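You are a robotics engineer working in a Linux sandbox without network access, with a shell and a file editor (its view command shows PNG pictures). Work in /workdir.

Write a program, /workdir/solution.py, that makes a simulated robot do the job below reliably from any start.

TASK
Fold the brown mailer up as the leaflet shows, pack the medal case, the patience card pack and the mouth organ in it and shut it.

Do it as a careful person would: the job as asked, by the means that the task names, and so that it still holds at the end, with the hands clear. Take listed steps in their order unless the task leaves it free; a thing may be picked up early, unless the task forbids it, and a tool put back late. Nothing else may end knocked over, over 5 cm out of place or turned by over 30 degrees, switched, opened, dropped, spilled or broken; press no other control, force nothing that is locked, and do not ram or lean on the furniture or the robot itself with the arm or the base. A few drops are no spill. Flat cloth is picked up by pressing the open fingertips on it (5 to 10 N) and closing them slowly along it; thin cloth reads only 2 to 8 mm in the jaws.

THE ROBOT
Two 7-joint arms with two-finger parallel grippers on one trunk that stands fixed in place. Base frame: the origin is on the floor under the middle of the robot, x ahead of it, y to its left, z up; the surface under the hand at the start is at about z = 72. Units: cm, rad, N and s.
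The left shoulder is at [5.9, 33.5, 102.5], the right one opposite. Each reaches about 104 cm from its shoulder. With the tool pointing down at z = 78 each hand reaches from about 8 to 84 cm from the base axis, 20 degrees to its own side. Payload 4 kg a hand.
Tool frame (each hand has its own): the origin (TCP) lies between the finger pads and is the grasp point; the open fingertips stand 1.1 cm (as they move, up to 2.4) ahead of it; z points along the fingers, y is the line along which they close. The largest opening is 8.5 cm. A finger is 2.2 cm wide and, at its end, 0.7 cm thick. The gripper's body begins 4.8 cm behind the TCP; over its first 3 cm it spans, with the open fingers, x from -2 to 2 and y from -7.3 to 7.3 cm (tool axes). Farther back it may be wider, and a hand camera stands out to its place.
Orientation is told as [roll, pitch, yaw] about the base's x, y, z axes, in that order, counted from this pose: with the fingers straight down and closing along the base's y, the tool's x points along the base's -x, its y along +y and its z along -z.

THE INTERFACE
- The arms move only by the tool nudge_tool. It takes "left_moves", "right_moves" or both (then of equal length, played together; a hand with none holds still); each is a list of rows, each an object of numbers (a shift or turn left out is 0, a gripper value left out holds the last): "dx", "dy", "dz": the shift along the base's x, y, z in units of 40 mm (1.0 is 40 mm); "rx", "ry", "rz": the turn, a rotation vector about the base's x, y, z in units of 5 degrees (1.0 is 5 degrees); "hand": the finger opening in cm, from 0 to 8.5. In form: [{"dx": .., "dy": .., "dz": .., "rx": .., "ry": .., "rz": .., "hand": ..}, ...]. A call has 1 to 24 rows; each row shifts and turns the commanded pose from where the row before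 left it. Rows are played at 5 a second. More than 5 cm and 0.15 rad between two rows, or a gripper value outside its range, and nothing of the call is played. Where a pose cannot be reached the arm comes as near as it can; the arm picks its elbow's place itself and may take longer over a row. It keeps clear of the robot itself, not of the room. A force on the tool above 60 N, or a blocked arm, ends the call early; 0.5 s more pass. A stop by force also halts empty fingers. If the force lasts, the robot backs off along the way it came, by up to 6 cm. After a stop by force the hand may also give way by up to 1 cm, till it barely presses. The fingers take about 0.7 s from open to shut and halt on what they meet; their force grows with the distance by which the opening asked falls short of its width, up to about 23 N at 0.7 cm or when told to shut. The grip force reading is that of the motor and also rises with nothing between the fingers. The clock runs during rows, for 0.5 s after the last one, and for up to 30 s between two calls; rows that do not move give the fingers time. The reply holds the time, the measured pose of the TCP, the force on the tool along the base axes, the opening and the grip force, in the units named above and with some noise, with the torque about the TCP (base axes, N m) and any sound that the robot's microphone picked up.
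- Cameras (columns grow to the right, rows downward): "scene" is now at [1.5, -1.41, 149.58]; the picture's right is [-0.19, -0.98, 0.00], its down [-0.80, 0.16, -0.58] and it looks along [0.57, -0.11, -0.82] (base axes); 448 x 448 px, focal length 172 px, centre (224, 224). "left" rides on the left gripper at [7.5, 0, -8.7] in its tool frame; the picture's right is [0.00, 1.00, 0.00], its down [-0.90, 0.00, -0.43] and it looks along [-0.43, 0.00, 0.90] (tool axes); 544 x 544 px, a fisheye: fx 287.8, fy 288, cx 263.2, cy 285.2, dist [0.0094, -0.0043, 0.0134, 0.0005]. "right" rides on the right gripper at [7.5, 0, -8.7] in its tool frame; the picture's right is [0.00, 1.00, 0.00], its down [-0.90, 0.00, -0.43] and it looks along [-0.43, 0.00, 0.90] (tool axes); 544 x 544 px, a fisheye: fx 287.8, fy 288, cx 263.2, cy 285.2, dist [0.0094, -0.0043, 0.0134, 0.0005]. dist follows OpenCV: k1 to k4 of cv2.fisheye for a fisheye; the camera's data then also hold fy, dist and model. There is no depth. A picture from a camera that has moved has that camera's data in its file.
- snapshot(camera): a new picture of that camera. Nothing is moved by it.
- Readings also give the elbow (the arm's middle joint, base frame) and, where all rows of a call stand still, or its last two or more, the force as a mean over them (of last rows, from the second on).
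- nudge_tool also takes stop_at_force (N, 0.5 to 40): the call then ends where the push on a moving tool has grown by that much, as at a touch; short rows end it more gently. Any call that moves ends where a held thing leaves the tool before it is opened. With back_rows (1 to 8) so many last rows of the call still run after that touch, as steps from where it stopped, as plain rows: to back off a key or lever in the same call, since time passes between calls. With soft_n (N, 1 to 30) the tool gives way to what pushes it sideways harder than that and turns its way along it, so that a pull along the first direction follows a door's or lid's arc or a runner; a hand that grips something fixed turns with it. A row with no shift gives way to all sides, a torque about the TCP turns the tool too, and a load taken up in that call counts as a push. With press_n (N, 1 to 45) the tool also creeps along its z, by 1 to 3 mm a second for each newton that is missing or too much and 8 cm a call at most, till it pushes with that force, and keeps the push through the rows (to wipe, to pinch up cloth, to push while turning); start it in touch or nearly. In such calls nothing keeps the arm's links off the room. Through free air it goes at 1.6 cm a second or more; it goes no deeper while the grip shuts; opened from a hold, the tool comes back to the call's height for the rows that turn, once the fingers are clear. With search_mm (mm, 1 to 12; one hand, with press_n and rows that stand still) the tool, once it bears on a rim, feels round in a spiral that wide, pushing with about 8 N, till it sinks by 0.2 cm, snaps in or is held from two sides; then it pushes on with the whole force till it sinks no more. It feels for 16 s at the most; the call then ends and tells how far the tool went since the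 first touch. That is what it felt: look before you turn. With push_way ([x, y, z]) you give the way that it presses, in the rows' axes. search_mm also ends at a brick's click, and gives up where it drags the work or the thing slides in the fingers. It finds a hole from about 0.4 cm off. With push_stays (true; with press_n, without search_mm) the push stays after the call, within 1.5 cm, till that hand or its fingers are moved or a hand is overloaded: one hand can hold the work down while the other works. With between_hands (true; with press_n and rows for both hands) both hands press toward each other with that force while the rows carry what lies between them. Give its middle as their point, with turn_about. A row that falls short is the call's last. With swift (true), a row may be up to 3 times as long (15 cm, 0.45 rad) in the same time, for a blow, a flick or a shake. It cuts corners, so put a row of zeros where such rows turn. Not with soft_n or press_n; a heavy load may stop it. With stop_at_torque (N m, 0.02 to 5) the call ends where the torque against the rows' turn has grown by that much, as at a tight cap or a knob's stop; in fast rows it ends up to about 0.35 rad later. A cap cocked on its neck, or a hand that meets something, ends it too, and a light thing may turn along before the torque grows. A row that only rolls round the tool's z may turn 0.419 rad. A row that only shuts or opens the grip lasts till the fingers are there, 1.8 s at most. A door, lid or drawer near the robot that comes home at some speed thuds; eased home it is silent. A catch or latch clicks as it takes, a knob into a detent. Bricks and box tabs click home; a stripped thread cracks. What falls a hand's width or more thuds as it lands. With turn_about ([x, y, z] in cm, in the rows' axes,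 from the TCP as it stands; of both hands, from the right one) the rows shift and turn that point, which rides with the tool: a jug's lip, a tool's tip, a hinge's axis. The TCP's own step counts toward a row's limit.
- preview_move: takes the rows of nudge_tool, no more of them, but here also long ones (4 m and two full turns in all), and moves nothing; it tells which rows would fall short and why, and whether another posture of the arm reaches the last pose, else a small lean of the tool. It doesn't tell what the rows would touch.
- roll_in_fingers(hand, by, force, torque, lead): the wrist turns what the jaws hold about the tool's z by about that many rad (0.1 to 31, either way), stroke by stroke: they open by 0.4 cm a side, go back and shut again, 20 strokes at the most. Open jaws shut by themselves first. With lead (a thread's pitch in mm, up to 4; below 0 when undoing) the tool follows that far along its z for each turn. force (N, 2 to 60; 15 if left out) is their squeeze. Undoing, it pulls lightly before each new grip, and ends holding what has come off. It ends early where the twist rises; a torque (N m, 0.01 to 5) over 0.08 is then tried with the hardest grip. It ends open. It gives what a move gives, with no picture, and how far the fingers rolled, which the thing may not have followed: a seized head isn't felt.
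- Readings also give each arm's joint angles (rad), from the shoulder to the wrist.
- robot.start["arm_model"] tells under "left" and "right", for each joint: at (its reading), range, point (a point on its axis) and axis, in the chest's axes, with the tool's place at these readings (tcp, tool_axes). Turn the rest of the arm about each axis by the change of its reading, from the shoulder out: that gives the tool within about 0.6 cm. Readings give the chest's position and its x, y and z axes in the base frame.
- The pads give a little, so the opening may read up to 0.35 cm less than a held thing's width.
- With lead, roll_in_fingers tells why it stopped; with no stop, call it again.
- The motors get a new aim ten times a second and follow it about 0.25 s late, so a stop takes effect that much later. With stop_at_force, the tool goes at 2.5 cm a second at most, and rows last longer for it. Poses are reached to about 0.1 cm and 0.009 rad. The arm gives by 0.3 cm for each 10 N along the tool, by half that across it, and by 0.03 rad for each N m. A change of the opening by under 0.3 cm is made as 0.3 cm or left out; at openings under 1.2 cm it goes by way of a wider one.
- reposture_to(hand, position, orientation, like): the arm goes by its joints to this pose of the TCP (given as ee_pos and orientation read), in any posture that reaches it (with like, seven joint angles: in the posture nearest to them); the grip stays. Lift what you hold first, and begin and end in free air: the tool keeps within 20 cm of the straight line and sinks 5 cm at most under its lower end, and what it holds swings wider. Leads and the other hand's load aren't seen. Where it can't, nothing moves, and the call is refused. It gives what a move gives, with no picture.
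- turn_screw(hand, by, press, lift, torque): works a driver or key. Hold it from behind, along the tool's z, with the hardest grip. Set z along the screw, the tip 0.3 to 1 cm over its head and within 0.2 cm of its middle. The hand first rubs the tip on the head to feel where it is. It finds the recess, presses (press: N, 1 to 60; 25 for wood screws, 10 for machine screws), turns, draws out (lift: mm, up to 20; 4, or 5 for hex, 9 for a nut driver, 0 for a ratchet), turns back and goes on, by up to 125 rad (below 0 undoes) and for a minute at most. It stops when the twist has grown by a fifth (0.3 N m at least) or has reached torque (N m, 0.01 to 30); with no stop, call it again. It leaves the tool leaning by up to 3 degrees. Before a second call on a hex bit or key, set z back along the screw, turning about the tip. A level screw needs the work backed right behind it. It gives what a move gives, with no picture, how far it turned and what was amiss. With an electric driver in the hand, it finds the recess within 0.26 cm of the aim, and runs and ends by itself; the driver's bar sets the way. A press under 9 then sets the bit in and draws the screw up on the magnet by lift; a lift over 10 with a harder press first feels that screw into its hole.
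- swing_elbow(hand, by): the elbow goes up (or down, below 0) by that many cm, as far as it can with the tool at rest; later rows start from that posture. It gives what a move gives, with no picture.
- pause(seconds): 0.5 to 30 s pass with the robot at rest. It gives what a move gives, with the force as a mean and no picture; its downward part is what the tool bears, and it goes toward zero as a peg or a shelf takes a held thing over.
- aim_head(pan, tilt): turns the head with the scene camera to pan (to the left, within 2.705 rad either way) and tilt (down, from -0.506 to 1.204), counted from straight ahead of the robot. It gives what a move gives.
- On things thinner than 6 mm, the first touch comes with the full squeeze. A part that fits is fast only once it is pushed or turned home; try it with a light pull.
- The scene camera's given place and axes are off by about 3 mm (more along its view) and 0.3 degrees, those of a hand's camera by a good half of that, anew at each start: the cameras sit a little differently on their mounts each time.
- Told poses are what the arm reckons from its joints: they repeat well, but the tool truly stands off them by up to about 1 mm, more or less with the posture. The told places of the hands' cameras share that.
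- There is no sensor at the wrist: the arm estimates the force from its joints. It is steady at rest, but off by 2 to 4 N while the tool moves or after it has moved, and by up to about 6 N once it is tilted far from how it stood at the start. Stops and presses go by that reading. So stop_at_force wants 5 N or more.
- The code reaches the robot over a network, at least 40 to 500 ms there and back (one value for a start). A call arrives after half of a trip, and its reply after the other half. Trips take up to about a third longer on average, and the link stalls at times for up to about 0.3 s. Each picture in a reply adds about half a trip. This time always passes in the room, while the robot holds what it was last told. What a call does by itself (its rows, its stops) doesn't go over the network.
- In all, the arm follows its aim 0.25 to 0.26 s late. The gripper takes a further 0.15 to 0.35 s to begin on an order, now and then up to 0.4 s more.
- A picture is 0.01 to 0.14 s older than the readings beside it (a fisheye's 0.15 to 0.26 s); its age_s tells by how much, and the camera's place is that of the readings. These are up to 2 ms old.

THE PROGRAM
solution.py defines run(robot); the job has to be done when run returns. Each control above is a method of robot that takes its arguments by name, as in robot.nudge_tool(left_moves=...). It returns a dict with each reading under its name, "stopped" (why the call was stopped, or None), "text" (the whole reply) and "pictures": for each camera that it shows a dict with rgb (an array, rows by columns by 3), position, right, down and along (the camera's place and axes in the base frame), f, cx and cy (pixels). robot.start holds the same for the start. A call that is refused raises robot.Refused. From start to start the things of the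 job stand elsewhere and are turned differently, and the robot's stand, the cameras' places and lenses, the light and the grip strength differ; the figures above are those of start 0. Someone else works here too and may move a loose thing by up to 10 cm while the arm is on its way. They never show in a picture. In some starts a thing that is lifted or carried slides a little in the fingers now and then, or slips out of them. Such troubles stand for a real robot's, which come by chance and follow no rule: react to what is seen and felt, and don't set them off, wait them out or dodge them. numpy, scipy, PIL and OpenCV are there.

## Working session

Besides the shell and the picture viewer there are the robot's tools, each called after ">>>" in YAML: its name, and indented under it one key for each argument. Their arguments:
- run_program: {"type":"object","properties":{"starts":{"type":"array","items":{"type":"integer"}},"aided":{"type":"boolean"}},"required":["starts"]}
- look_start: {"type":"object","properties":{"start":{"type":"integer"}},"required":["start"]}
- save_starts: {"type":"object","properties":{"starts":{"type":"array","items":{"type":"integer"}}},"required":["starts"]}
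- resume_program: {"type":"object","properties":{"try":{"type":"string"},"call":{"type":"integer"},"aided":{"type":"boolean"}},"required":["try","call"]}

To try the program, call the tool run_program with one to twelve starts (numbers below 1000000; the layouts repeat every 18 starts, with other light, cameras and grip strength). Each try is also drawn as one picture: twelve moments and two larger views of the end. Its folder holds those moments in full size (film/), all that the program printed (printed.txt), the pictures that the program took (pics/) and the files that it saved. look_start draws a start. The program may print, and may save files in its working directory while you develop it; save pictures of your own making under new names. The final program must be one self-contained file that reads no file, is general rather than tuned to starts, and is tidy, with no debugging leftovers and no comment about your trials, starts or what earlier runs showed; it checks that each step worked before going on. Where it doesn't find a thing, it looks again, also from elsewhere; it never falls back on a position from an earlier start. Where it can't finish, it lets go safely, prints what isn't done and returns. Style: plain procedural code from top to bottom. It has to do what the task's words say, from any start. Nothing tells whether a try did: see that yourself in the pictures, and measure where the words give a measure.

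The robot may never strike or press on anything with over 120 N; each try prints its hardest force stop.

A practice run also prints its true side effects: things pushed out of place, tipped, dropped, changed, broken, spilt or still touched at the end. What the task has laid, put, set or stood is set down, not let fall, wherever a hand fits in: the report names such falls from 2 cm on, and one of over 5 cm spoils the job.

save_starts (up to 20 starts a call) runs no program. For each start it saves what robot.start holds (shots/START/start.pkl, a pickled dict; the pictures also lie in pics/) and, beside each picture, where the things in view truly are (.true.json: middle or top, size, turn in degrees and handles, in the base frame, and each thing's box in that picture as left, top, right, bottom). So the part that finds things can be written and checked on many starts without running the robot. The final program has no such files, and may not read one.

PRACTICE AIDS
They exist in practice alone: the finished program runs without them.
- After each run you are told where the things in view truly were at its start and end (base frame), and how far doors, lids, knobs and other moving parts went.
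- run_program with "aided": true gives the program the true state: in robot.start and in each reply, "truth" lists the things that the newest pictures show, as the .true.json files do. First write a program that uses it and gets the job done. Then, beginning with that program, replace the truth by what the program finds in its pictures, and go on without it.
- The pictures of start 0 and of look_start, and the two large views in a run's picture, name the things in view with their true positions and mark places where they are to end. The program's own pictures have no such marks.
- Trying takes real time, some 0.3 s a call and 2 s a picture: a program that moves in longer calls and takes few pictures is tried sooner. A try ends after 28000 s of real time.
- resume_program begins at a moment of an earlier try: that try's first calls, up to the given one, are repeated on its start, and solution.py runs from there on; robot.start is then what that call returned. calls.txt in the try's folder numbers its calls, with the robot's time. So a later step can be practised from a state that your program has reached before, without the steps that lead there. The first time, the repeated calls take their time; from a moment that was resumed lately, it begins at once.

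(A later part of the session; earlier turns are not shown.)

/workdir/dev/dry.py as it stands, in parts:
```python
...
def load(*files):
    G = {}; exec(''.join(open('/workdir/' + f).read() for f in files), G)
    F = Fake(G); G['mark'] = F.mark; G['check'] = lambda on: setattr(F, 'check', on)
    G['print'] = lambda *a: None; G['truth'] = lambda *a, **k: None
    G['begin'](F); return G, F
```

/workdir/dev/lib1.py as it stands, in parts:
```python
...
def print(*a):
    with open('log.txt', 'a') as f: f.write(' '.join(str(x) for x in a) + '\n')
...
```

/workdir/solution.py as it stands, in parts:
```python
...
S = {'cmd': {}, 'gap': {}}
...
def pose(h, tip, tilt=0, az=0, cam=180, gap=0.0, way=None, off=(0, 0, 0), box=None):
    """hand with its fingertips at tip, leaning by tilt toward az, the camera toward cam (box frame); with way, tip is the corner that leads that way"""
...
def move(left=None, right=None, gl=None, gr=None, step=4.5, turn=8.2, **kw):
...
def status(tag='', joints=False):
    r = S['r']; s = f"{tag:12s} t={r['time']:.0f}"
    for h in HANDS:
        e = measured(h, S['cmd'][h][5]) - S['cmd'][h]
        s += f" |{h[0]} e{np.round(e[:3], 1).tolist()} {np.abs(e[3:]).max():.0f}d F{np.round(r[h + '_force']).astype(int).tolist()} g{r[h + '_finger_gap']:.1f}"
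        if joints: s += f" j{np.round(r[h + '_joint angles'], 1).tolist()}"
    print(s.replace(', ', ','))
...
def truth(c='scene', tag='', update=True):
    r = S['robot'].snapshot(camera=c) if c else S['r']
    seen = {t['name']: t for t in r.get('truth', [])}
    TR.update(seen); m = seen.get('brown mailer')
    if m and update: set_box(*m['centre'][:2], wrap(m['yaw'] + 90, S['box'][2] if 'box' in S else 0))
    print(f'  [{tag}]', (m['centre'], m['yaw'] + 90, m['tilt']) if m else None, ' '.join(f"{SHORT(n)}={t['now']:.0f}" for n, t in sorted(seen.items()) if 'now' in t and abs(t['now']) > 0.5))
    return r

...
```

```bash
cd /workdir; ./lg
```

```text
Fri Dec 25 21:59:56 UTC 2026
runs/039_start13 215 387.3 s snapshot
  [] ([49.0, 20.1, 72.1], 10.0, 0) BW=83 FW=90 LWT=69 RIW=100 RWT=80 TF=1
above        t=214 |l e[0,0.0,0.1] 0d F[-1,0,6] g3.0 |r e[0.0,0.0,0.0] 0d F[0,1,-4] g4.0
squeezed     t=215 |l e[-0.1,0,0.1] 0d F[-3,0,8] g0.9 |r e[0,0.0,0.0] 0d F[0,1,-4] g4.0
down         t=217 |l e[-0.1,0,1.0] 0d F[-8,2,30] g0.9 |r e[0,0,0.0] 0d F[0,1,-4] g4.0
  [down] ([49.0, 20.1, 72.2], 10.0, 0) BW=83 FW=90 LIW=106 LWT=75 RIW=100 RWT=80
open         t=219 |l e[0,0,1.0] 0d F[-1,1,1] g3.0 |r e[0.0,0.0,0.0] 0d F[0,1,-4] g4.0
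  [locked] ([49.0, 20.1, 72.1], 10.0, 0) BW=83 FW=90 LIW=103 LWT=76 RIW=100 RWT=80 TF=1
above        t=223 |l e[0.0,0.0,0] 0d F[-2,-2,1] g3.0 |r e[0,0.0,0.0] 0d F[0,0,-4] g4.0
NOTE ['heard: click, click']
squeezed     t=224 |l e[0.0,0.1,0] 0d F[-2,-3,2] g0.9 |r e[0,0.0,0.0] 0d F[0,0,-4] g4.0
down         t=226 |l e[0.0,0.0,1.0] 0d F[-6,1,22] g0.9 |r e[-0.1,0.0,0.0] 0d F[0,0,-4] g4.0
  [down] ([49.0, 20.3, 72.2], 10.0, 0) BW=87 FW=90 LIW=103 RIW=100 RWT=80
open         t=228 |l e[0.0,0.0,1.0] 0d F[-2,-3,0] g3.0 |r e[0,0.0,0.0] 0d F[1,0,-4] g4.0
  [locked] ([49.0, 20.2, 72.1], 10.0, 0) BW=87 FW=90 LIW=103 LWT=76 RIW=99 RWT=80 TF=1
  [] ([49.0, 20.2, 72.1], 10.0, 0) LIW=103 LWT=76 RIW=99 RWT=80 TF=1
mouth organ 35.0 24 0
grasp        t=240 |l e[0.0,0,0] 0d F[0,-2,1] g3.0 |r e[-0.1,-0.1,0.1] 0d F[-2,2,-5] g2.7
entry        t=244 |l e[0.0,0.0,0] 0d F[-1,-3,1] g3.0 |r e[-0.1,-0.1,0.1] 0d F[-2,-1,-5] g2.7
  [] ([49.0, 20.2, 72.1], 10.0, 0) BW=87 FW=90 LIW=103 LWT=76 RIW=99 RWT=80 TF=1
placed       t=246 |l e[0.0,0,0] 0d F[-1,-3,1] g3.0 |r e[-0.1,-0.1,0.2] 0d F[0,2,-4] g2.7
  [packed] ([49.0, 20.2, 72.1], 10.0, 0) BW=87 FW=90 LIW=103 LWT=76 RIW=99 RWT=80 TF=1
    mouth organ [ 0.3 -0.1  1.2] -180 0
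medal case 33.0 24 0
grasp        t=258 |l e[0.0,0,0] 0d F[-2,-2,1] g3.0 |r e[-0.2,-0.1,0.1] 0d F[-1,2,-3] g5.0
entry        t=261 |l e[0.0,0,0] 0d F[0,-1,3] g3.0 |r e[-0.2,-0.1,0.1] 0d F[-2,4,-6] g5.0
  [] ([49.0, 20.2, 72.1], 10.0, 0) BW=87 FW=90 LIW=103 LWT=76 RIW=99 RWT=80 TF=1
placed       t=264 |l e[0.0,0,0] 0d F[-1,-2,2] g3.0 |r e[-0.1,0.6,1.8] 1d F[-3,3,12] g5.0
  [packed] ([49.0, 20.2, 72.1], 10.0, 0) BW=88 FW=90 LIW=103 LWT=76 RIW=99 RWT=80 TF=1
    medal case [0.6 5.3 1.1] 178 0
    mouth organ [0.4 0.2 1.2] -180 0
patience card pack 19.0 24 0
grasp        t=274 |l e[0.0,0,0] 0d F[1,-2,3] g3.0 |r e[-0.1,0.0,0.2] 0d F[-1,2,-4] g4.7
entry        t=277 |l e[0.0,0,0] 0d F[0,-2,4] g3.0 |r e[-0.1,0.0,0.1] 0d F[1,0,-3] g4.7
  [] ([49.0, 20.2, 72.1], 10.0, 0) BW=88 FW=90 LIW=103 LWT=76 RIW=99 RWT=80 TF=1
placed       t=280 |l e[0.0,0,0.0] 0d F[0,-2,4] g3.0 |r e[-0.2,0.6,1.7] 2d F[-6,2,17] g4.7
  [packed] ([49.0, 20.2, 72.1], 10.0, 0) BW=88 FW=90 LIW=103 LWT=76 RIW=99 RWT=80 TF=1
    medal case [0.6 5.3 1.1] 178 0
    patience card pack [ 0.3 -3.8  1.1] -178 0
    mouth organ [0.4 0.5 1.2] 178 0
  [] ([49.0, 20.2, 72.1], 10.0, 0) BW=88 FW=90 LWT=76 RIW=99 RWT=80 TF=1
lid held     t=296 |l e[0.1,0.2,0.0] 0d F[-2,0,0] g0.3 |r e[-0.2,0.0,0.1] 0d F[-1,2,-3] g5.5
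flap         t=303 |l e[0.1,0.2,0.0] 1d F[-3,2,-1] g0.4 |r e[-0.1,-0.1,0.5] 0d F[-1,2,-2] g0.0
  [flap] ([48.9, 20.5, 72.2], 8.0, 0) BW=89 LIW=103 LLW=2 LWT=76 L=1 RWT=80 TF=116
  [flap] ([49.1, 20.4, 72.1], 9.0, 0) BW=89 FW=90 LIW=103 LLW=1 LWT=76 L=1 TF=67
wingR        t=316 |l e[0.1,0.2,0.0] 0d F[-1,0,0] g0.3 |r e[-0.3,-0.1,0.2] 0d F[-1,4,-4] g0.0
  [wingR] ([49.3, 20.3, 72.1], 10.0, 0) BW=90 LWT=76 RIW=99 RLW=161 RWT=80 TF=67
  [wingR] ([49.3, 20.3, 72.1], 10.0, 0) LIW=103 LWT=76 RIW=99 RLW=94 RWT=80 TF=67
front held   t=331 |l e[0.1,0.2,0.0] 0d F[-2,0,2] g5.0 |r e[-0.2,0,0.2] 0d F[0,2,-2] g0.3
wingL        t=338 |l e[0.1,0.2,0.0] 1d F[-4,1,1] g0.0 |r e[-0.1,-0.1,0.2] 1d F[2,2,-3] g0.3
  [wingL] ([48.9, 20.1, 72.2], 9.0, 0) FW=90 LIW=103 LLW=163 LWT=76 L=-2 RIW=99 RWT=81 TF=66
  [wingL] ([48.9, 20.2, 72.1], 10.0, 0) BW=88 FW=90 LLW=94 LWT=76 L=-1 RIW=99 RLW=94 RWT=81
astride      t=358 |l e[0.0,0.3,0.0] 0d F[0,-3,4] g4.6 |r e[-0.2,0.0,0.1] 0d F[1,2,-4] g3.0
  [] ([48.9, 20.2, 72.1], 10.0, 0) BW=88 LIW=103 LLW=94 LWT=76 L=1 RIW=99 RLW=94 RWT=81 TF=105
tuck         t=360 |l e[0.1,0.3,0.1] 0d F[3,-1,7] g4.8 |r e[-0.2,0.0,0.1] 0d F[1,1,-4] g3.0
  [(67, 70)] ([48.9, 20.2, 72.1], 10.0, 0) BW=91 FW=90 LIW=103 LLW=94 LWT=76 L=17 RIW=98 RLW=94 RWT=81 TF=112
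tuck         t=362 |l e[0.1,0.3,0.2] 0d F[0,-1,7] g4.8 |r e[-0.2,0.0,0.2] 0d F[1,1,-4] g3.0
  [(45, 67)] ([48.9, 20.2, 72.1], 10.0, 0) BW=91 FW=90 LIW=103 LLW=94 LWT=76 L=38 RIW=98 RLW=94 RWT=81 TF=115
tuck         t=364 |l e[0.0,0.2,0.3] 0d F[-2,-1,10] g4.8 |r e[-0.2,0.0,0.2] 0d F[1,1,-4] g3.0
  [(34, 67)] ([48.9, 20.2, 72.1], 10.0, 0) BW=91 FW=90 LIW=103 LLW=94 LWT=76 L=48 RIW=98 RLW=94 RWT=81 TF=114
tuck         t=365 |l e[0.0,0.2,0.3] 0d F[-3,0,11] g4.8 |r e[-0.2,0.0,0.2] 0d F[1,2,-4] g3.0
  [(26, 68)] ([48.9, 20.2, 72.1], 10.0, 0) BW=91 FW=90 LIW=103 LLW=94 LWT=76 L=57 RIW=98 RLW=94 RWT=81 TF=114
in           t=367 |l e[0.0,0.2,0.2] 0d F[-1,-2,8] g4.8 |r e[-0.2,0.0,0.2] 0d F[1,1,-4] g3.0
  [in] ([48.2, 20.1, 72.1], 10.0, 0) BW=91 FW=90 LIW=103 LLW=94 LWT=76 L=74 RIW=98 RLW=94 RWT=81 TF=102
STOPPED stopped in row 3 (left hand): the held thing left the tool; the commanded pose is now the 
pressed      t=370 |l e[0,0.0,0.1] 0d F[0,1,5] g4.5 |r e[-0.2,0.0,0.1] 0d F[1,1,-4] g3.0
  [pressed] ([48.2, 20.1, 72.1], 10.0, 0) BW=91 FW=90 LIW=104 LLW=94 LWT=76 L=91 RIW=98 RLW=94 RWT=81 TF=89
  [shut] ([48.2, 20.1, 72.1], 10.0, 0) BW=91 FW=90 LIW=104 LLW=94 LWT=76 L=91 RIW=98 RLW=94 RWT=81 TF=89
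pressed      t=375 |l e[0.0,-0.1,0.1] 0d F[-1,-2,2] g0.0 |r e[-0.2,0.0,0.1] 0d F[1,1,-4] g3.0
  [pressed] ([48.2, 20.1, 72.1], 10.0, 0) BW=91 FW=90 LIW=104 LLW=94 LWT=76 L=92 RIW=98 RLW=94 RWT=81 TF=88
  [shut] ([48.2, 20.1, 72.1], 10.0, 0) BW=91 FW=90 LIW=104 LLW=94 LWT=76 L=92 RIW=98 RLW=94 RWT=81 TF=88
  [end] ([48.2, 20.1, 72.1], 10.0, 0) BW=91 FW=90 LIW=104 LLW=94 LWT=76 L=92 RIW=98 RLW=94 RWT=81 TF=88
  [end] ([48.2, 20.1, 72.1], 10.0, 0) BW=91 FW=90 LIW=104 LLW=94 LWT=76 L=92 RIW=98 RLW=94 RWT=81 TF=88
```

```bash
cd /workdir; cat dev/cam.py; sed -n 1,45p dev/model.py; ls shots/0 shots/0/pics; python3 - <<'E'
import cv2,numpy as np,glob
ims=[]
for n in range(18):
    im=cv2.resize(cv2.imread(glob.glob(f'/workdir/shots/{n}/pics/*left.png')[0]),(300,300),interpolation=cv2.INTER_AREA); cv2.putText(im,str(n),(3,18),0,0.6,(0,255,255),2); ims.append(im)
cv2.imwrite('/workdir/pics/s.png',np.vstack([np.hstack(ims[i:i+6]) for i in range(0,18,6)]))
E
```

```text
import numpy as np, cv2, pickle, json
def project(c, P):
    P = np.asarray(P, float)
    d = P - np.asarray(c['position'])
    x, y, z = d @ np.asarray(c['right']), d @ np.asarray(c['down']), d @ np.asarray(c['along'])
    if c.get('model') == 'fisheye':
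        r = np.hypot(x, y) + 1e-12; t = np.arctan2(r, z); k = c['dist']
        td = t * (1 + k[0] * t**2 + k[1] * t**4 + k[2] * t**6 + k[3] * t**8)
        return np.stack([c['cx'] + c['f'] * td * x / r, c['cy'] + c['fy'] * td * y / r], -1)
    return np.stack([c['cx'] + c['f'] * x / z, c['cy'] + c['f'] * y / z], -1)
def plane_view(c, O, U, V, ur, vr, res):
    u = np.arange(ur[0], ur[1], res); v = np.arange(vr[0], vr[1], res)
    uu, vv = np.meshgrid(u, v)
    P = np.asarray(O) + uu[..., None] * np.asarray(U) + vv[..., None] * np.asarray(V)
    m = project(c, P).astype(np.float32)
    return cv2.remap(c['rgb'], m[..., 0], m[..., 1], cv2.INTER_CUBIC)
def loadpic(path):
    c = json.load(open(path + '.json')); c['rgb'] = cv2.imread(path + '.png')[:, :, ::-1].copy(); return c
"""offline geometry: blank panels, gripper cloud, clearances"""
import numpy as np, cv2
from functools import lru_cache
from scipy.spatial.transform import Rotation as Rot
from scipy.spatial import cKDTree
def mir(P, sx, sy): return [(x * sx, y * sy) for x, y in P]
PAN = {}   # name: parent, hinge point, outward direction, outline
PAN['base'] = (None, None, None, [(-5.9, -9.82), (5.9, -9.82), (5.9, 9.82), (-5.9, 9.82)])
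for n, sx in (('front', -1), ('back', 1)):
    PAN[n] = ('base', (5.9 * sx, 0), (sx, 0), mir([(5.9, -9.48), (13.2, -9.48), (13.2, 9.48), (5.9, 9.48)], sx, 1))
    for m, sy in (('L', 1), ('R', -1)):
        PAN[n + 'ear' + m] = (n, (0, 9.48 * sy), (0, sy), mir([(6.3, 9.48), (13.0, 9.48), (12.8, 12.3), (11.5, 14.8), (6.3, 14.8)], sx, sy))
PAN['lid'] = ('back', (13.2, 0), (1, 0), [(13.2, -8.7), (24.65, -8.7), (24.65, 8.7), (13.2, 8.7)])
PAN['flap'] = ('lid', (24.65, 0), (1, 0), [(24.65, -8.2), (29, -8.2), (30.5, -7.5), (31.2, -6), (31.2, 6), (30.5, 7.5), (29, 8.2), (24.65, 8.2)])
for m, sy in (('L', 1), ('R', -1)):
    PAN['wing' + m] = ('lid', (0, 8.7 * sy), (0, sy), mir([(13.3, 8.7), (23.5, 8.7), (21.3, 15), (17, 15), (14.8, 11.8)], 1, sy))
    PAN['outer' + m] = ('base', (0, 9.82 * sy), (0, sy), mir([(-5.9, 9.82), (5.9, 9.82), (5.9, 17.12), (-5.9, 17.12)], 1, sy))
    PAN['top' + m] = ('outer' + m, (0, 17.12 * sy), (0, sy), mir([(-5.6, 17.12), (5.6, 17.12), (5.6, 17.81), (-5.6, 17.81)], 1, sy))
    PAN['inner' + m] = ('top' + m, (0, 17.81 * sy), (0, sy), mir([(-5.6, 17.81), (5.6, 17.81), (5.3, 24.7), (4.1, 25), (-4.1, 25), (-5.3, 24.7)], 1, sy))
def frames(ang):
    T = {}
    for n, (par, H, u, _) in PAN.items():
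        if par is None: T[n] = (np.eye(3), np.zeros(3)); continue
        R = Rot.from_rotvec(np.cross([u[0], u[1], 0], [0, 0, 1]) * np.radians(ang.get(n, 0))).as_matrix()
        H = np.array([H[0], H[1], 0.15]); Rp, tp = T[par]
        T[n] = (Rp @ R, Rp @ (H - R @ H) + tp)
    return T
def poly_dist(P, poly):
    A = np.array(poly, float); B = np.roll(A, -1, 0); E = B - A
    D = P[:, None] - A[None]
    t = np.clip((D * E).sum(-1) / (E * E).sum(-1), 0, 1)
    d = np.linalg.norm(D - t[..., None] * E, axis=-1).min(1)
    c = E[:, 0] * D[..., 1] - E[:, 1] * D[..., 0]
    return np.where((c >= 0).all(1) | (c <= 0).all(1), 0, d)
def box_pts(x, y, z, s=0.35):
    g = [np.linspace(a, b, max(2, int(np.ceil(abs(b - a) / s)) + 1)) for a, b in (x, y, z)]
    P = np.stack(np.meshgrid(*g, indexing='ij'), -1)
    m = np.ones(P.shape[:3], bool); m[1:-1, 1:-1, 1:-1] = False
    return P[m]
def link(a, b, r, w):
    a, b = np.array(a), np.array(b); L = np.linalg.norm(b - a); e = (b - a) / L; n = np.array([-e[1], e[0]])
    Q = box_pts((-w, w), (0, L), (-r, r), 0.45)
    yz = a + Q[:, 1:2] * e + Q[:, 2:3] * n
    out = [np.c_[Q[:, 0], yz]]
    for c in (a, b):
shots/0:
pics
start.pkl

shots/0/pics:
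000_left.json
000_left.png
000_left.true.json
000_right.json
000_right.png
000_right.true.json
000_scene.json
000_scene.png
000_scene.true.json
```

View /workdir/pics/s.png

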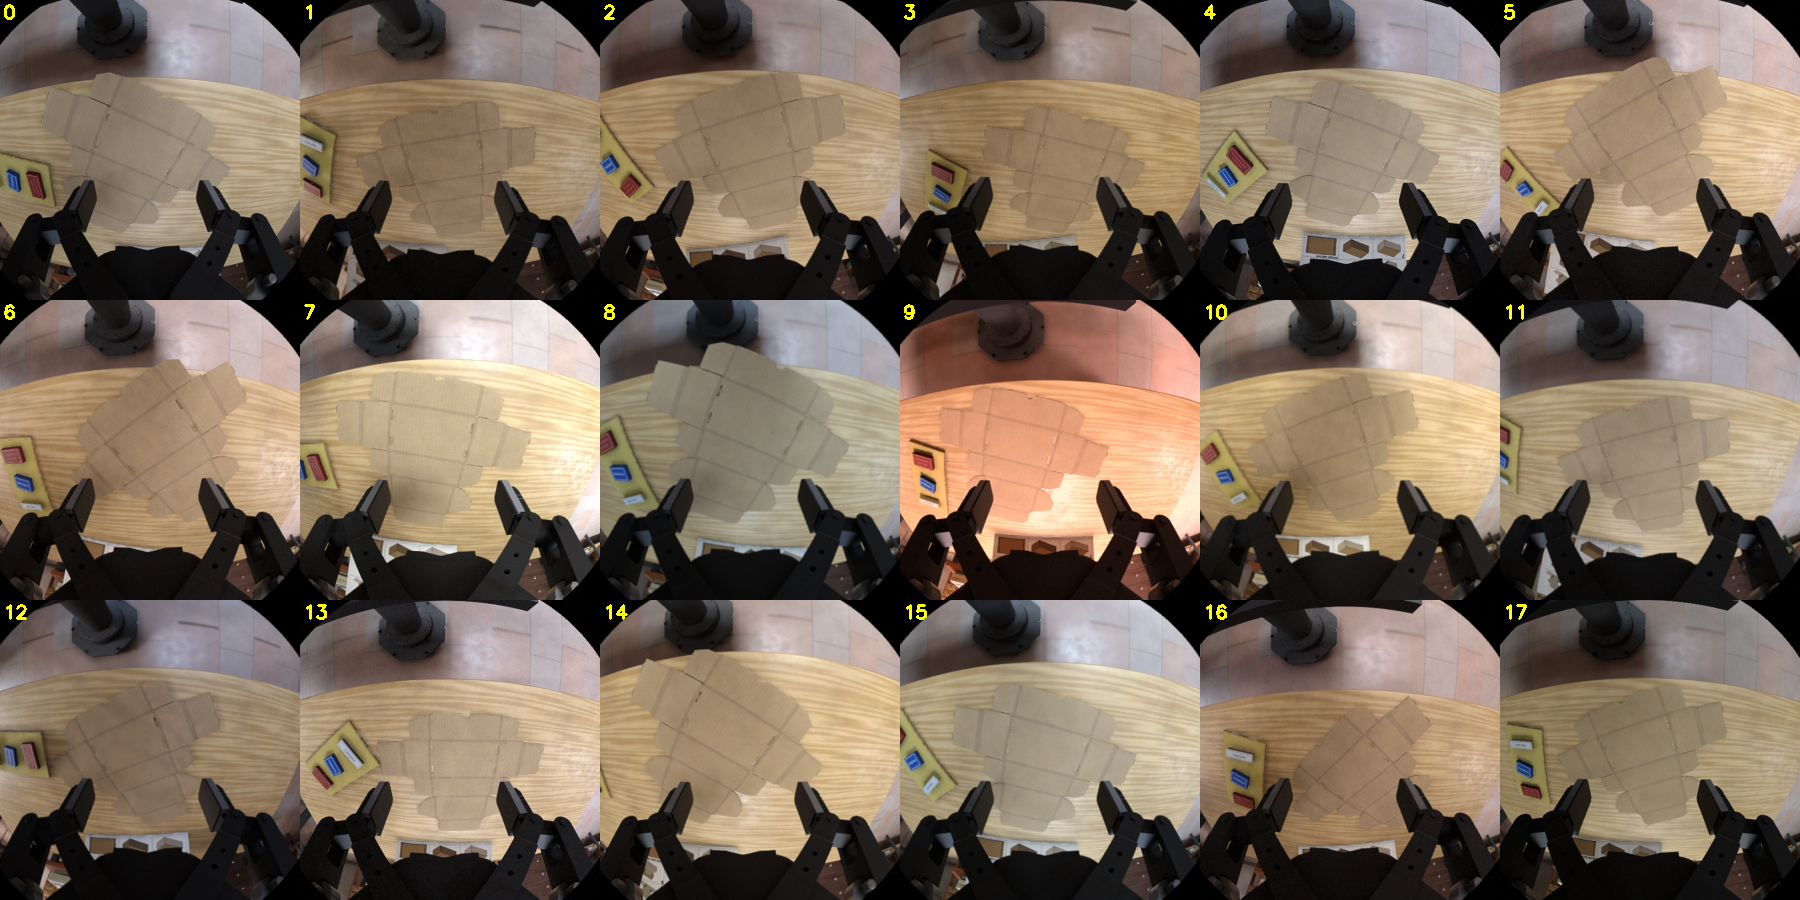

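```bash
cd /workdir; for d in runs/00[1-9]* runs/01[0-2]*; do echo "== $d"; (cat $d/log.txt $d/printed.txt 2>/dev/null | cut -c1-170 | head -6); done 2>/dev/null | head -70; python3 - <<'E'
import json,glob
for n in range(18):
    T={}
    for f in glob.glob(f'shots/{n}/pics/*.true.json'):
        d=json.load(open(f)); d=d if isinstance(d,list) else d.get('things',d)
        for t in d: T[t['name']]=t
    m=T['brown mailer']; s=f"{n:2d} {m['centre'][:2]} {m['yaw']+90:.0f} |"
    for k in ('medal case','patience card pack','mouth organ','yellow job board'):
        if k in T: s+=f" {k[:3]} {T[k]['centre'][0]:.0f},{T[k]['centre'][1]:.0f},{T[k]['yaw']%180:.0f}"
    print(s)
E
```

```text
== runs/002_start5
== runs/003_start5
/workdir/runs/003_start5 ['.link', 'solution.py', 'printed.txt', 'pics']
['Refused', 'start']
time: 1.5
left_ee_pos: [54.05, 14.68, 100.02]
left_orientation: [0.006, 0.0, 0.489]
left_force: [-0.1, 0.9, 0.0]
== runs/004_start13
  [] ([62.0, 27.9, 72.1], -90.0, 0) BW=-0 FW=0 LFE=-0 LOW=-0 LWT=0 RBE=0 RFE=-0 RIW=0 ROW=-0 RWT=0
above          t=3 | l err [-0.06 -0.05  0.06] 0.2d F [-0.7, -0.9, 2.5] g 0.0 | r err [ 0.09  0.02 -0.02] 0.2d F [-1.7, 1.1, -2.8] g 0.0
near           t=4 | l err [ 0.02 -0.07  0.06] 0.3d F [0.7, -0.2, 2.8] g 0.0 | r err [0.03 0.06 0.  ] 0.2d F [-1.2, 1.0, -3.1] g 0.0
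STOPPED stopped in row 9 (left hand): the force on the tool changed by as much as was asked; the commanded pose now lies on the row's line, as far along as the tool got
touch          t=7 | l err [0. 0. 0.] 0.0d F [-1.7, -1.0, 4.6] g 0.0 | r err [0.03 0.07 0.  ] 0.2d F [-1.7, 0.5, -3.2] g 0.0
time: 6.9
== runs/005_start13
  [] ([62.0, 27.9, 72.1], -90.0, 0) BW=-0 FW=0 LFE=-0 LOW=-0 LWT=0 RBE=0 RFE=-0 RIW=0 ROW=-0 RWT=0
above          t=3 | l err [0.   0.03 0.07] 0.2d F [-0.9, -0.8, 2.5] g 0.0 | r err [-0.02  0.09 -0.03] 0.3d F [-2.0, 0.9, -2.8] g 0.0
near           t=4 | l err [-0.02  0.06  0.08] 0.2d F [0.5, -0.2, 2.6] g 0.0 | r err [-0.02  0.06  0.  ] 0.2d F [-1.5, 0.7, -3.1] g 0.0
touch          t=6 | l err [0.02 0.06 0.86] 0.0d F [-5.6, -0.5, 15.4] g 0.0 | r err [-0.05  0.05  0.02] 0.2d F [-1.5, 0.6, -3.1] g 0.0
down           t=10 | l err [0.04 0.05 0.86] 0.0d F [-5.2, -0.5, 15.7] g 0.0 | r err [ 0.07  0.04 -0.03] 0.3d F [-1.7, 0.0, -2.8] g 0.0
x -14.3        t=10 | l err [0.09 0.06 0.87] 0.1d F [-4.3, 0.7, 14.8] g 0.0 | r err [0.1  0.01 0.1 ] 0.3d F [-0.8, 0.8, -3.7] g 0.0
== runs/006_start13
  [] ([62.0, 27.9, 72.1], -90.0, 0) BW=-0 FW=0 LFE=-0 LOW=-0 LWT=0 RBE=0 RFE=-0 RIW=0 ROW=-0 RWT=0
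touch          t=6 | l err [ 0.05 -0.01  1.25] 0.2d F [-6.4, 0.6, 21.3] g 0.0 | r err [-0.03 -0.02  0.03] 0.2d F [-2.2, 0.8, -3.1] g 0.0
down           t=10 | l err [ 0.06 -0.01  1.24] 0.2d F [-6.1, 0.4, 21.7] g 0.0 | r err [0.06 0.03 0.08] 0.2d F [-1.7, -0.4, -3.0] g 0.0
x              t=11 | l err [0.41 0.11 1.26] 0.6d F [0.6, 0.2, 18.5] g 0.0 | r err [-0.56  0.02 -0.01] 0.8d F [-9.5, -1.9, -1.3] g 0.0
  [pushed] ([62.6, 27.9, 72.1], -89.0, 0) BW=0 FW=-0 LBE=0 LFE=0 LIW=-0 LLW=0 LOW=0 LWT=0 L=-0 RFE=0 ROW=0
arc 4          t=12 | l err [0.44 0.11 1.25] 0.7d F [1.4, -0.4, 17.8] g 0.0 | r err [-0.48 -0.05 -0.24] 0.7d F [-8.1, -1.9, -5.2] g 0.0
== runs/007_start13
  [] ([62.0, 27.9, 72.1], -90.0, 0) BW=-0 FW=0 LFE=-0 LOW=-0 LWT=0 RBE=0 RFE=-0 RIW=0 ROW=-0 RWT=0
touch          t=7 | l err [-5.78 -2.28  4.94] 32.2d F [-1.3, 0.1, 2.7] g 0.0 | r err [  1.45 -12.38   3.98] 6.1d F [-0.7, 0.1, -4.1] g 0.0
down           t=10 | l err [-5.78 -2.28  4.93] 32.1d F [-2.1, -0.9, 3.3] g 0.0 | r err [  1.47 -12.42   4.02] 6.1d F [-0.5, 0.1, -3.7] g 0.0
x              t=12 | l err [-5.78 -2.28  4.94] 32.2d F [-2.2, -1.0, 3.4] g 0.0 | r err [  1.47 -12.42   3.95] 6.1d F [-0.7, -0.8, -4.4] g 0.0
  [pushed] ([62.0, 27.9, 72.1], -90.0, 0) BW=-0 FW=0 LBE=0 LFE=-0 LOW=-0 LWT=0 RBE=0 RFE=-0 RIW=0 ROW=-0 RWT=0
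arc 10         t=14 | l err [-5.78 -2.28  4.93] 32.2d F [-2.0, -1.0, 3.2] g 0.0 | r err [  1.52 -12.38   4.06] 6.0d F [-0.4, -0.3, -4.0] g 0.0
== runs/008_start13
  [] ([62.0, 27.9, 72.1], -90.0, 0) BW=-0 FW=0 LFE=-0 LOW=-0 LWT=0 RBE=0 RFE=-0 RIW=0 ROW=-0 RWT=0
a {'stopped': None, 'text': 'left hand would fall short: row 1 (row 1: joint 7 at its end (1 is at the shoulder); short by 8.1 cm and 0.559 rad; another posture of the ar
b {'stopped': None, 'text': 'every row is in reach', 'every row is in reach': ''}
c {'stopped': None, 'text': 'right hand would fall short: row 1 (row 1: joint 4 at its end (1 is at the shoulder); short by 7.6 cm and 0.0 rad; no clear posture reaches t
NOTE ['left hand out of reach, approached as far as the arm can: row 9 (row 9: joint 7 at its end (1 is at the shoulder); short by 0.9 cm and 0.07 rad)']
time: 3.9
== runs/009_start10
  [] ([57.8, 9.6, 72.1], -71.0, 0) BW=-0 FW=0 LBE=0 LFE=-0 LIW=0 LOW=-0 LWT=0 RFE=-0 RIW=0 ROW=-0
touch          t=9 | l err [ 0.11 -0.06  2.27] 0.8d F [-12.0, 6.5, 39.3] g 0.0 | r err [-0.11  0.02  0.03] 0.3d F [-0.2, -1.7, -0.2] g 0.0
down           t=13 | l err [ 0.14 -0.07  2.27] 0.8d F [-11.6, 6.1, 39.0] g 0.0 | r err [0.01 0.01 0.04] 0.3d F [-1.4, -2.3, 0.6] g 0.0
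NOTE ['stops so far: 1, the hardest at 60 N']
STOPPED stopped in row 6 (left hand): the force on the tool passed its limit at 60 N (the readings are from after the stop); the commanded pose is now the measured one
x              t=14 | l err [ 0.31 -0.17  2.43] 0.9d F [0.3, -0.4, 4.7] g 0.24 | r err [0. 0. 0.] 0.0d F [0.4, -2.2, 1.2] g 0.0
== runs/010_start10
  [] ([57.8, 9.6, 72.1], -71.0, 0) BW=-0 FW=0 LBE=0 LFE=-0 LIW=0 LOW=-0 LWT=0 RFE=-0 RIW=0 ROW=-0
NOTE ['left hand out of reach, approached as far as the arm can: row 11 (row 11: joint 7 at its end (1 is at the shoulder); short by 0.8 cm and 0.122 rad)']
touch          t=7 | l err [-5.23  1.51  7.5 ] 88.1d F [1.3, -0.5, 1.4] g 0.0 | r err [  3.26 -18.54   3.85] 13.7d F [-0.9, -3.7, -1.2] g 0.0
down           t=10 | l err [-5.21  1.53  7.54] 88.1d F [0.6, 0.6, 1.3] g 0.0 | r err [  3.29 -18.52   3.88] 13.7d F [-0.6, -0.7, 0.2] g 0.0
x              t=12 | l err [-5.21  1.53  7.54] 88.1d F [0.6, 0.5, 1.3] g 0.0 | r err [  3.25 -18.55   3.9 ] 13.7d F [-0.4, -1.4, -1.7] g 0.0
  [pushed] ([57.8, 9.6, 72.1], -71.0, 0) BW=-0 FW=0 LBE=0 LFE=-0 LOW=-0 LWT=0 RBE=0 RFE=-0 RIW=0 ROW=-0 RWT=0
== runs/011_start10
  [] ([57.8, 9.6, 72.1], -71.0, 0) BW=-0 FW=0 LBE=0 LFE=-0 LIW=0 LOW=-0 LWT=0 RFE=-0 RIW=0 ROW=-0
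touch          t=10 | l err [0.06 0.16 1.12] 0.6d F [-3.9, 2.8, 17.5] g 0.0 | r err [-0.08  0.11 -0.14] 0.3d F [-1.6, -1.7, -0.2] g 0.0
down           t=13 | l err [0.07 0.16 1.12] 0.6d F [-3.5, 2.5, 17.6] g 0.0 | r err [-0.07  0.2   0.03] 0.1d F [-2.2, -2.9, 2.9] g 0.0
x              t=15 | l err [0.47 0.22 1.13] 0.9d F [2.2, 1.4, 12.8] g 0.0 | r err [-0.6   0.04  0.06] 0.8d F [-12.2, -6.3, 6.1] g 0.0
  [pushed] ([58.6, 9.7, 72.1], -71.0, 0) BW=0 FW=-0 LBE=0 LFE=0 LOW=0 L=-0 RBE=0 RFE=0 RLW=0 ROW=0 RWT=-0
arc 10         t=16 | l err [0.54 0.24 1.12] 1.0d F [2.6, -0.2, 11.6] g 0.0 | r err [-0.44 -0.   -0.46] 0.9d F [-8.3, -4.2, -1.9] g 0.0
== runs/012_start10
  [] ([59.1, 9.8, 72.1], -71.0, 0) BW=0 FW=5 LBE=0 LFE=0 LOW=0 L=-0 RBE=0 RFE=0 RLW=0 ROW=0 RWT=-0
under          t=28 | l err [-0.01 -0.01  0.  ] 0.0d F [5.3, 0.1, 11.1] g 0.0 | r err [-0.03 -0.09 -0.04] 0.4d F [-2.3, -2.0, 1.3] g 0.0
  [under] ([59.1, 9.8, 72.1], -71.0, 0) BW=0 FW=1 LBE=0 LFE=0 LOW=0 L=-0 RBE=0 RFE=0 RLW=0 ROW=0 RWT=-0
arc 30         t=29 | l err [-0.01 -0.01  0.  ] 0.1d F [4.7, 0.4, 11.7] g 0.0 | r err [ 0.09  0.01 -0.04] 0.3d F [-0.7, -1.1, 0.5] g 0.0
  [at 30] ([59.1, 9.8, 72.1], -71.0, 0) BW=0 FW=4 LBE=0 LFE=0 LOW=0 L=-0 RBE=0 RFE=0 RLW=0 ROW=0 RWT=-0
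 0 [55.8, 19.7] -25 | med 67,-12,173 pat 66,-21,159 mou 64,-30,175 yel 65,-21,169
 1 [60.1, 22.2] 10 | med 71,-26,67 pat 62,-22,53 mou 53,-18,69 yel 62,-22,63
 2 [56.1, 18.8] 17 | med 70,-19,127 pat 62,-25,113 mou 54,-30,129 yel 62,-24,123
 3 [62.5, 30.2] -14 | med 66,-11,66 pat 75,-15,52 mou 83,-20,68 yel 75,-15,62
 4 [59.3, 19.5] -20 | med 63,-16,38 pat 69,-24,24 mou 74,-32,40 yel 69,-24,34
 5 [54.1, 14.7] 28 | med 67,-33,130 pat 74,-27,116 mou 82,-21,132
 6 [56.1, 18.4] 37 | med 59,-23,93 pat 69,-23,79 mou 79,-23,95 yel 69,-23,89
 7 [57.0, 35.9] -11 | med 66,-0,3 pat 66,-10,169 mou 66,-20,5
 8 [52.1, 16.7] -23 | med 56,-25,106 pat 65,-22,92 mou 74,-21,108 yel 65,-22,102
 9 [56.6, 16.0] -15 | med 61,-18,77 pat 71,-20,63 mou 80,-24,79 yel 71,-21,73
10 [57.8, 9.6] 19 | med 61,-32,115 pat 70,-28,101 mou 79,-25,117 yel 70,-28,111
11 [59.6, 22.3] 14 | med 51,-24,66 pat 60,-28,52 mou 68,-33,68 yel 60,-28,62
12 [60.1, 23.2] 23 | med 62,-8,179 pat 62,-18,165 mou 61,-28,1 yel 62,-18,175
13 [62.0, 27.9] 0 | med 69,-22,33 pat 63,-14,19 mou 59,-6,35 yel 64,-14,29
14 [56.9, 26.2] -32 | med 74,-26,89 pat 64,-26,75 mou 54,-25,91 yel 64,-26,85
15 [60.6, 25.7] -16 | med 55,-22,125 pat 63,-16,111 mou 72,-11,127 yel 64,-16,121
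16 [62.6, 30.6] 47 | med 74,-9,76 pat 65,-7,62 mou 56,-3,78 yel 65,-6,72
17 [57.9, 20.6] 19 | med 75,-20,82 pat 65,-19,68 mou 56,-17,84 yel 65,-19,78
```

```bash
cd /workdir; grep -l -i "drag" runs/*/solution.py; ./mk <<'E'
truth()
def at(z, box=None, X0=3): return pose('left', [X0, 0, z], cam=90, gap=8.0, box=box)
b = S['box'].copy()
move(left=[at(4), at(0.8)], gl=8.0); move(left=[at(0.0)], step=0.4); status('press')
b = b + [-3, 0, 0]; move(left=[at(0.0, b)], step=1.0); status('drag'); print(b); truth(update=False)
b = b + [0, -3, 0]; move(left=[at(-0.4, b)], step=1.0); status('drag'); print(b); truth(update=False)
b = b + [0, 0, -15]; move(left=[at(-0.4, b)], step=1.0, turn=3); status('turn'); print(b); truth(update=False)
E
```

```text
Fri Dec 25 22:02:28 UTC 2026
```

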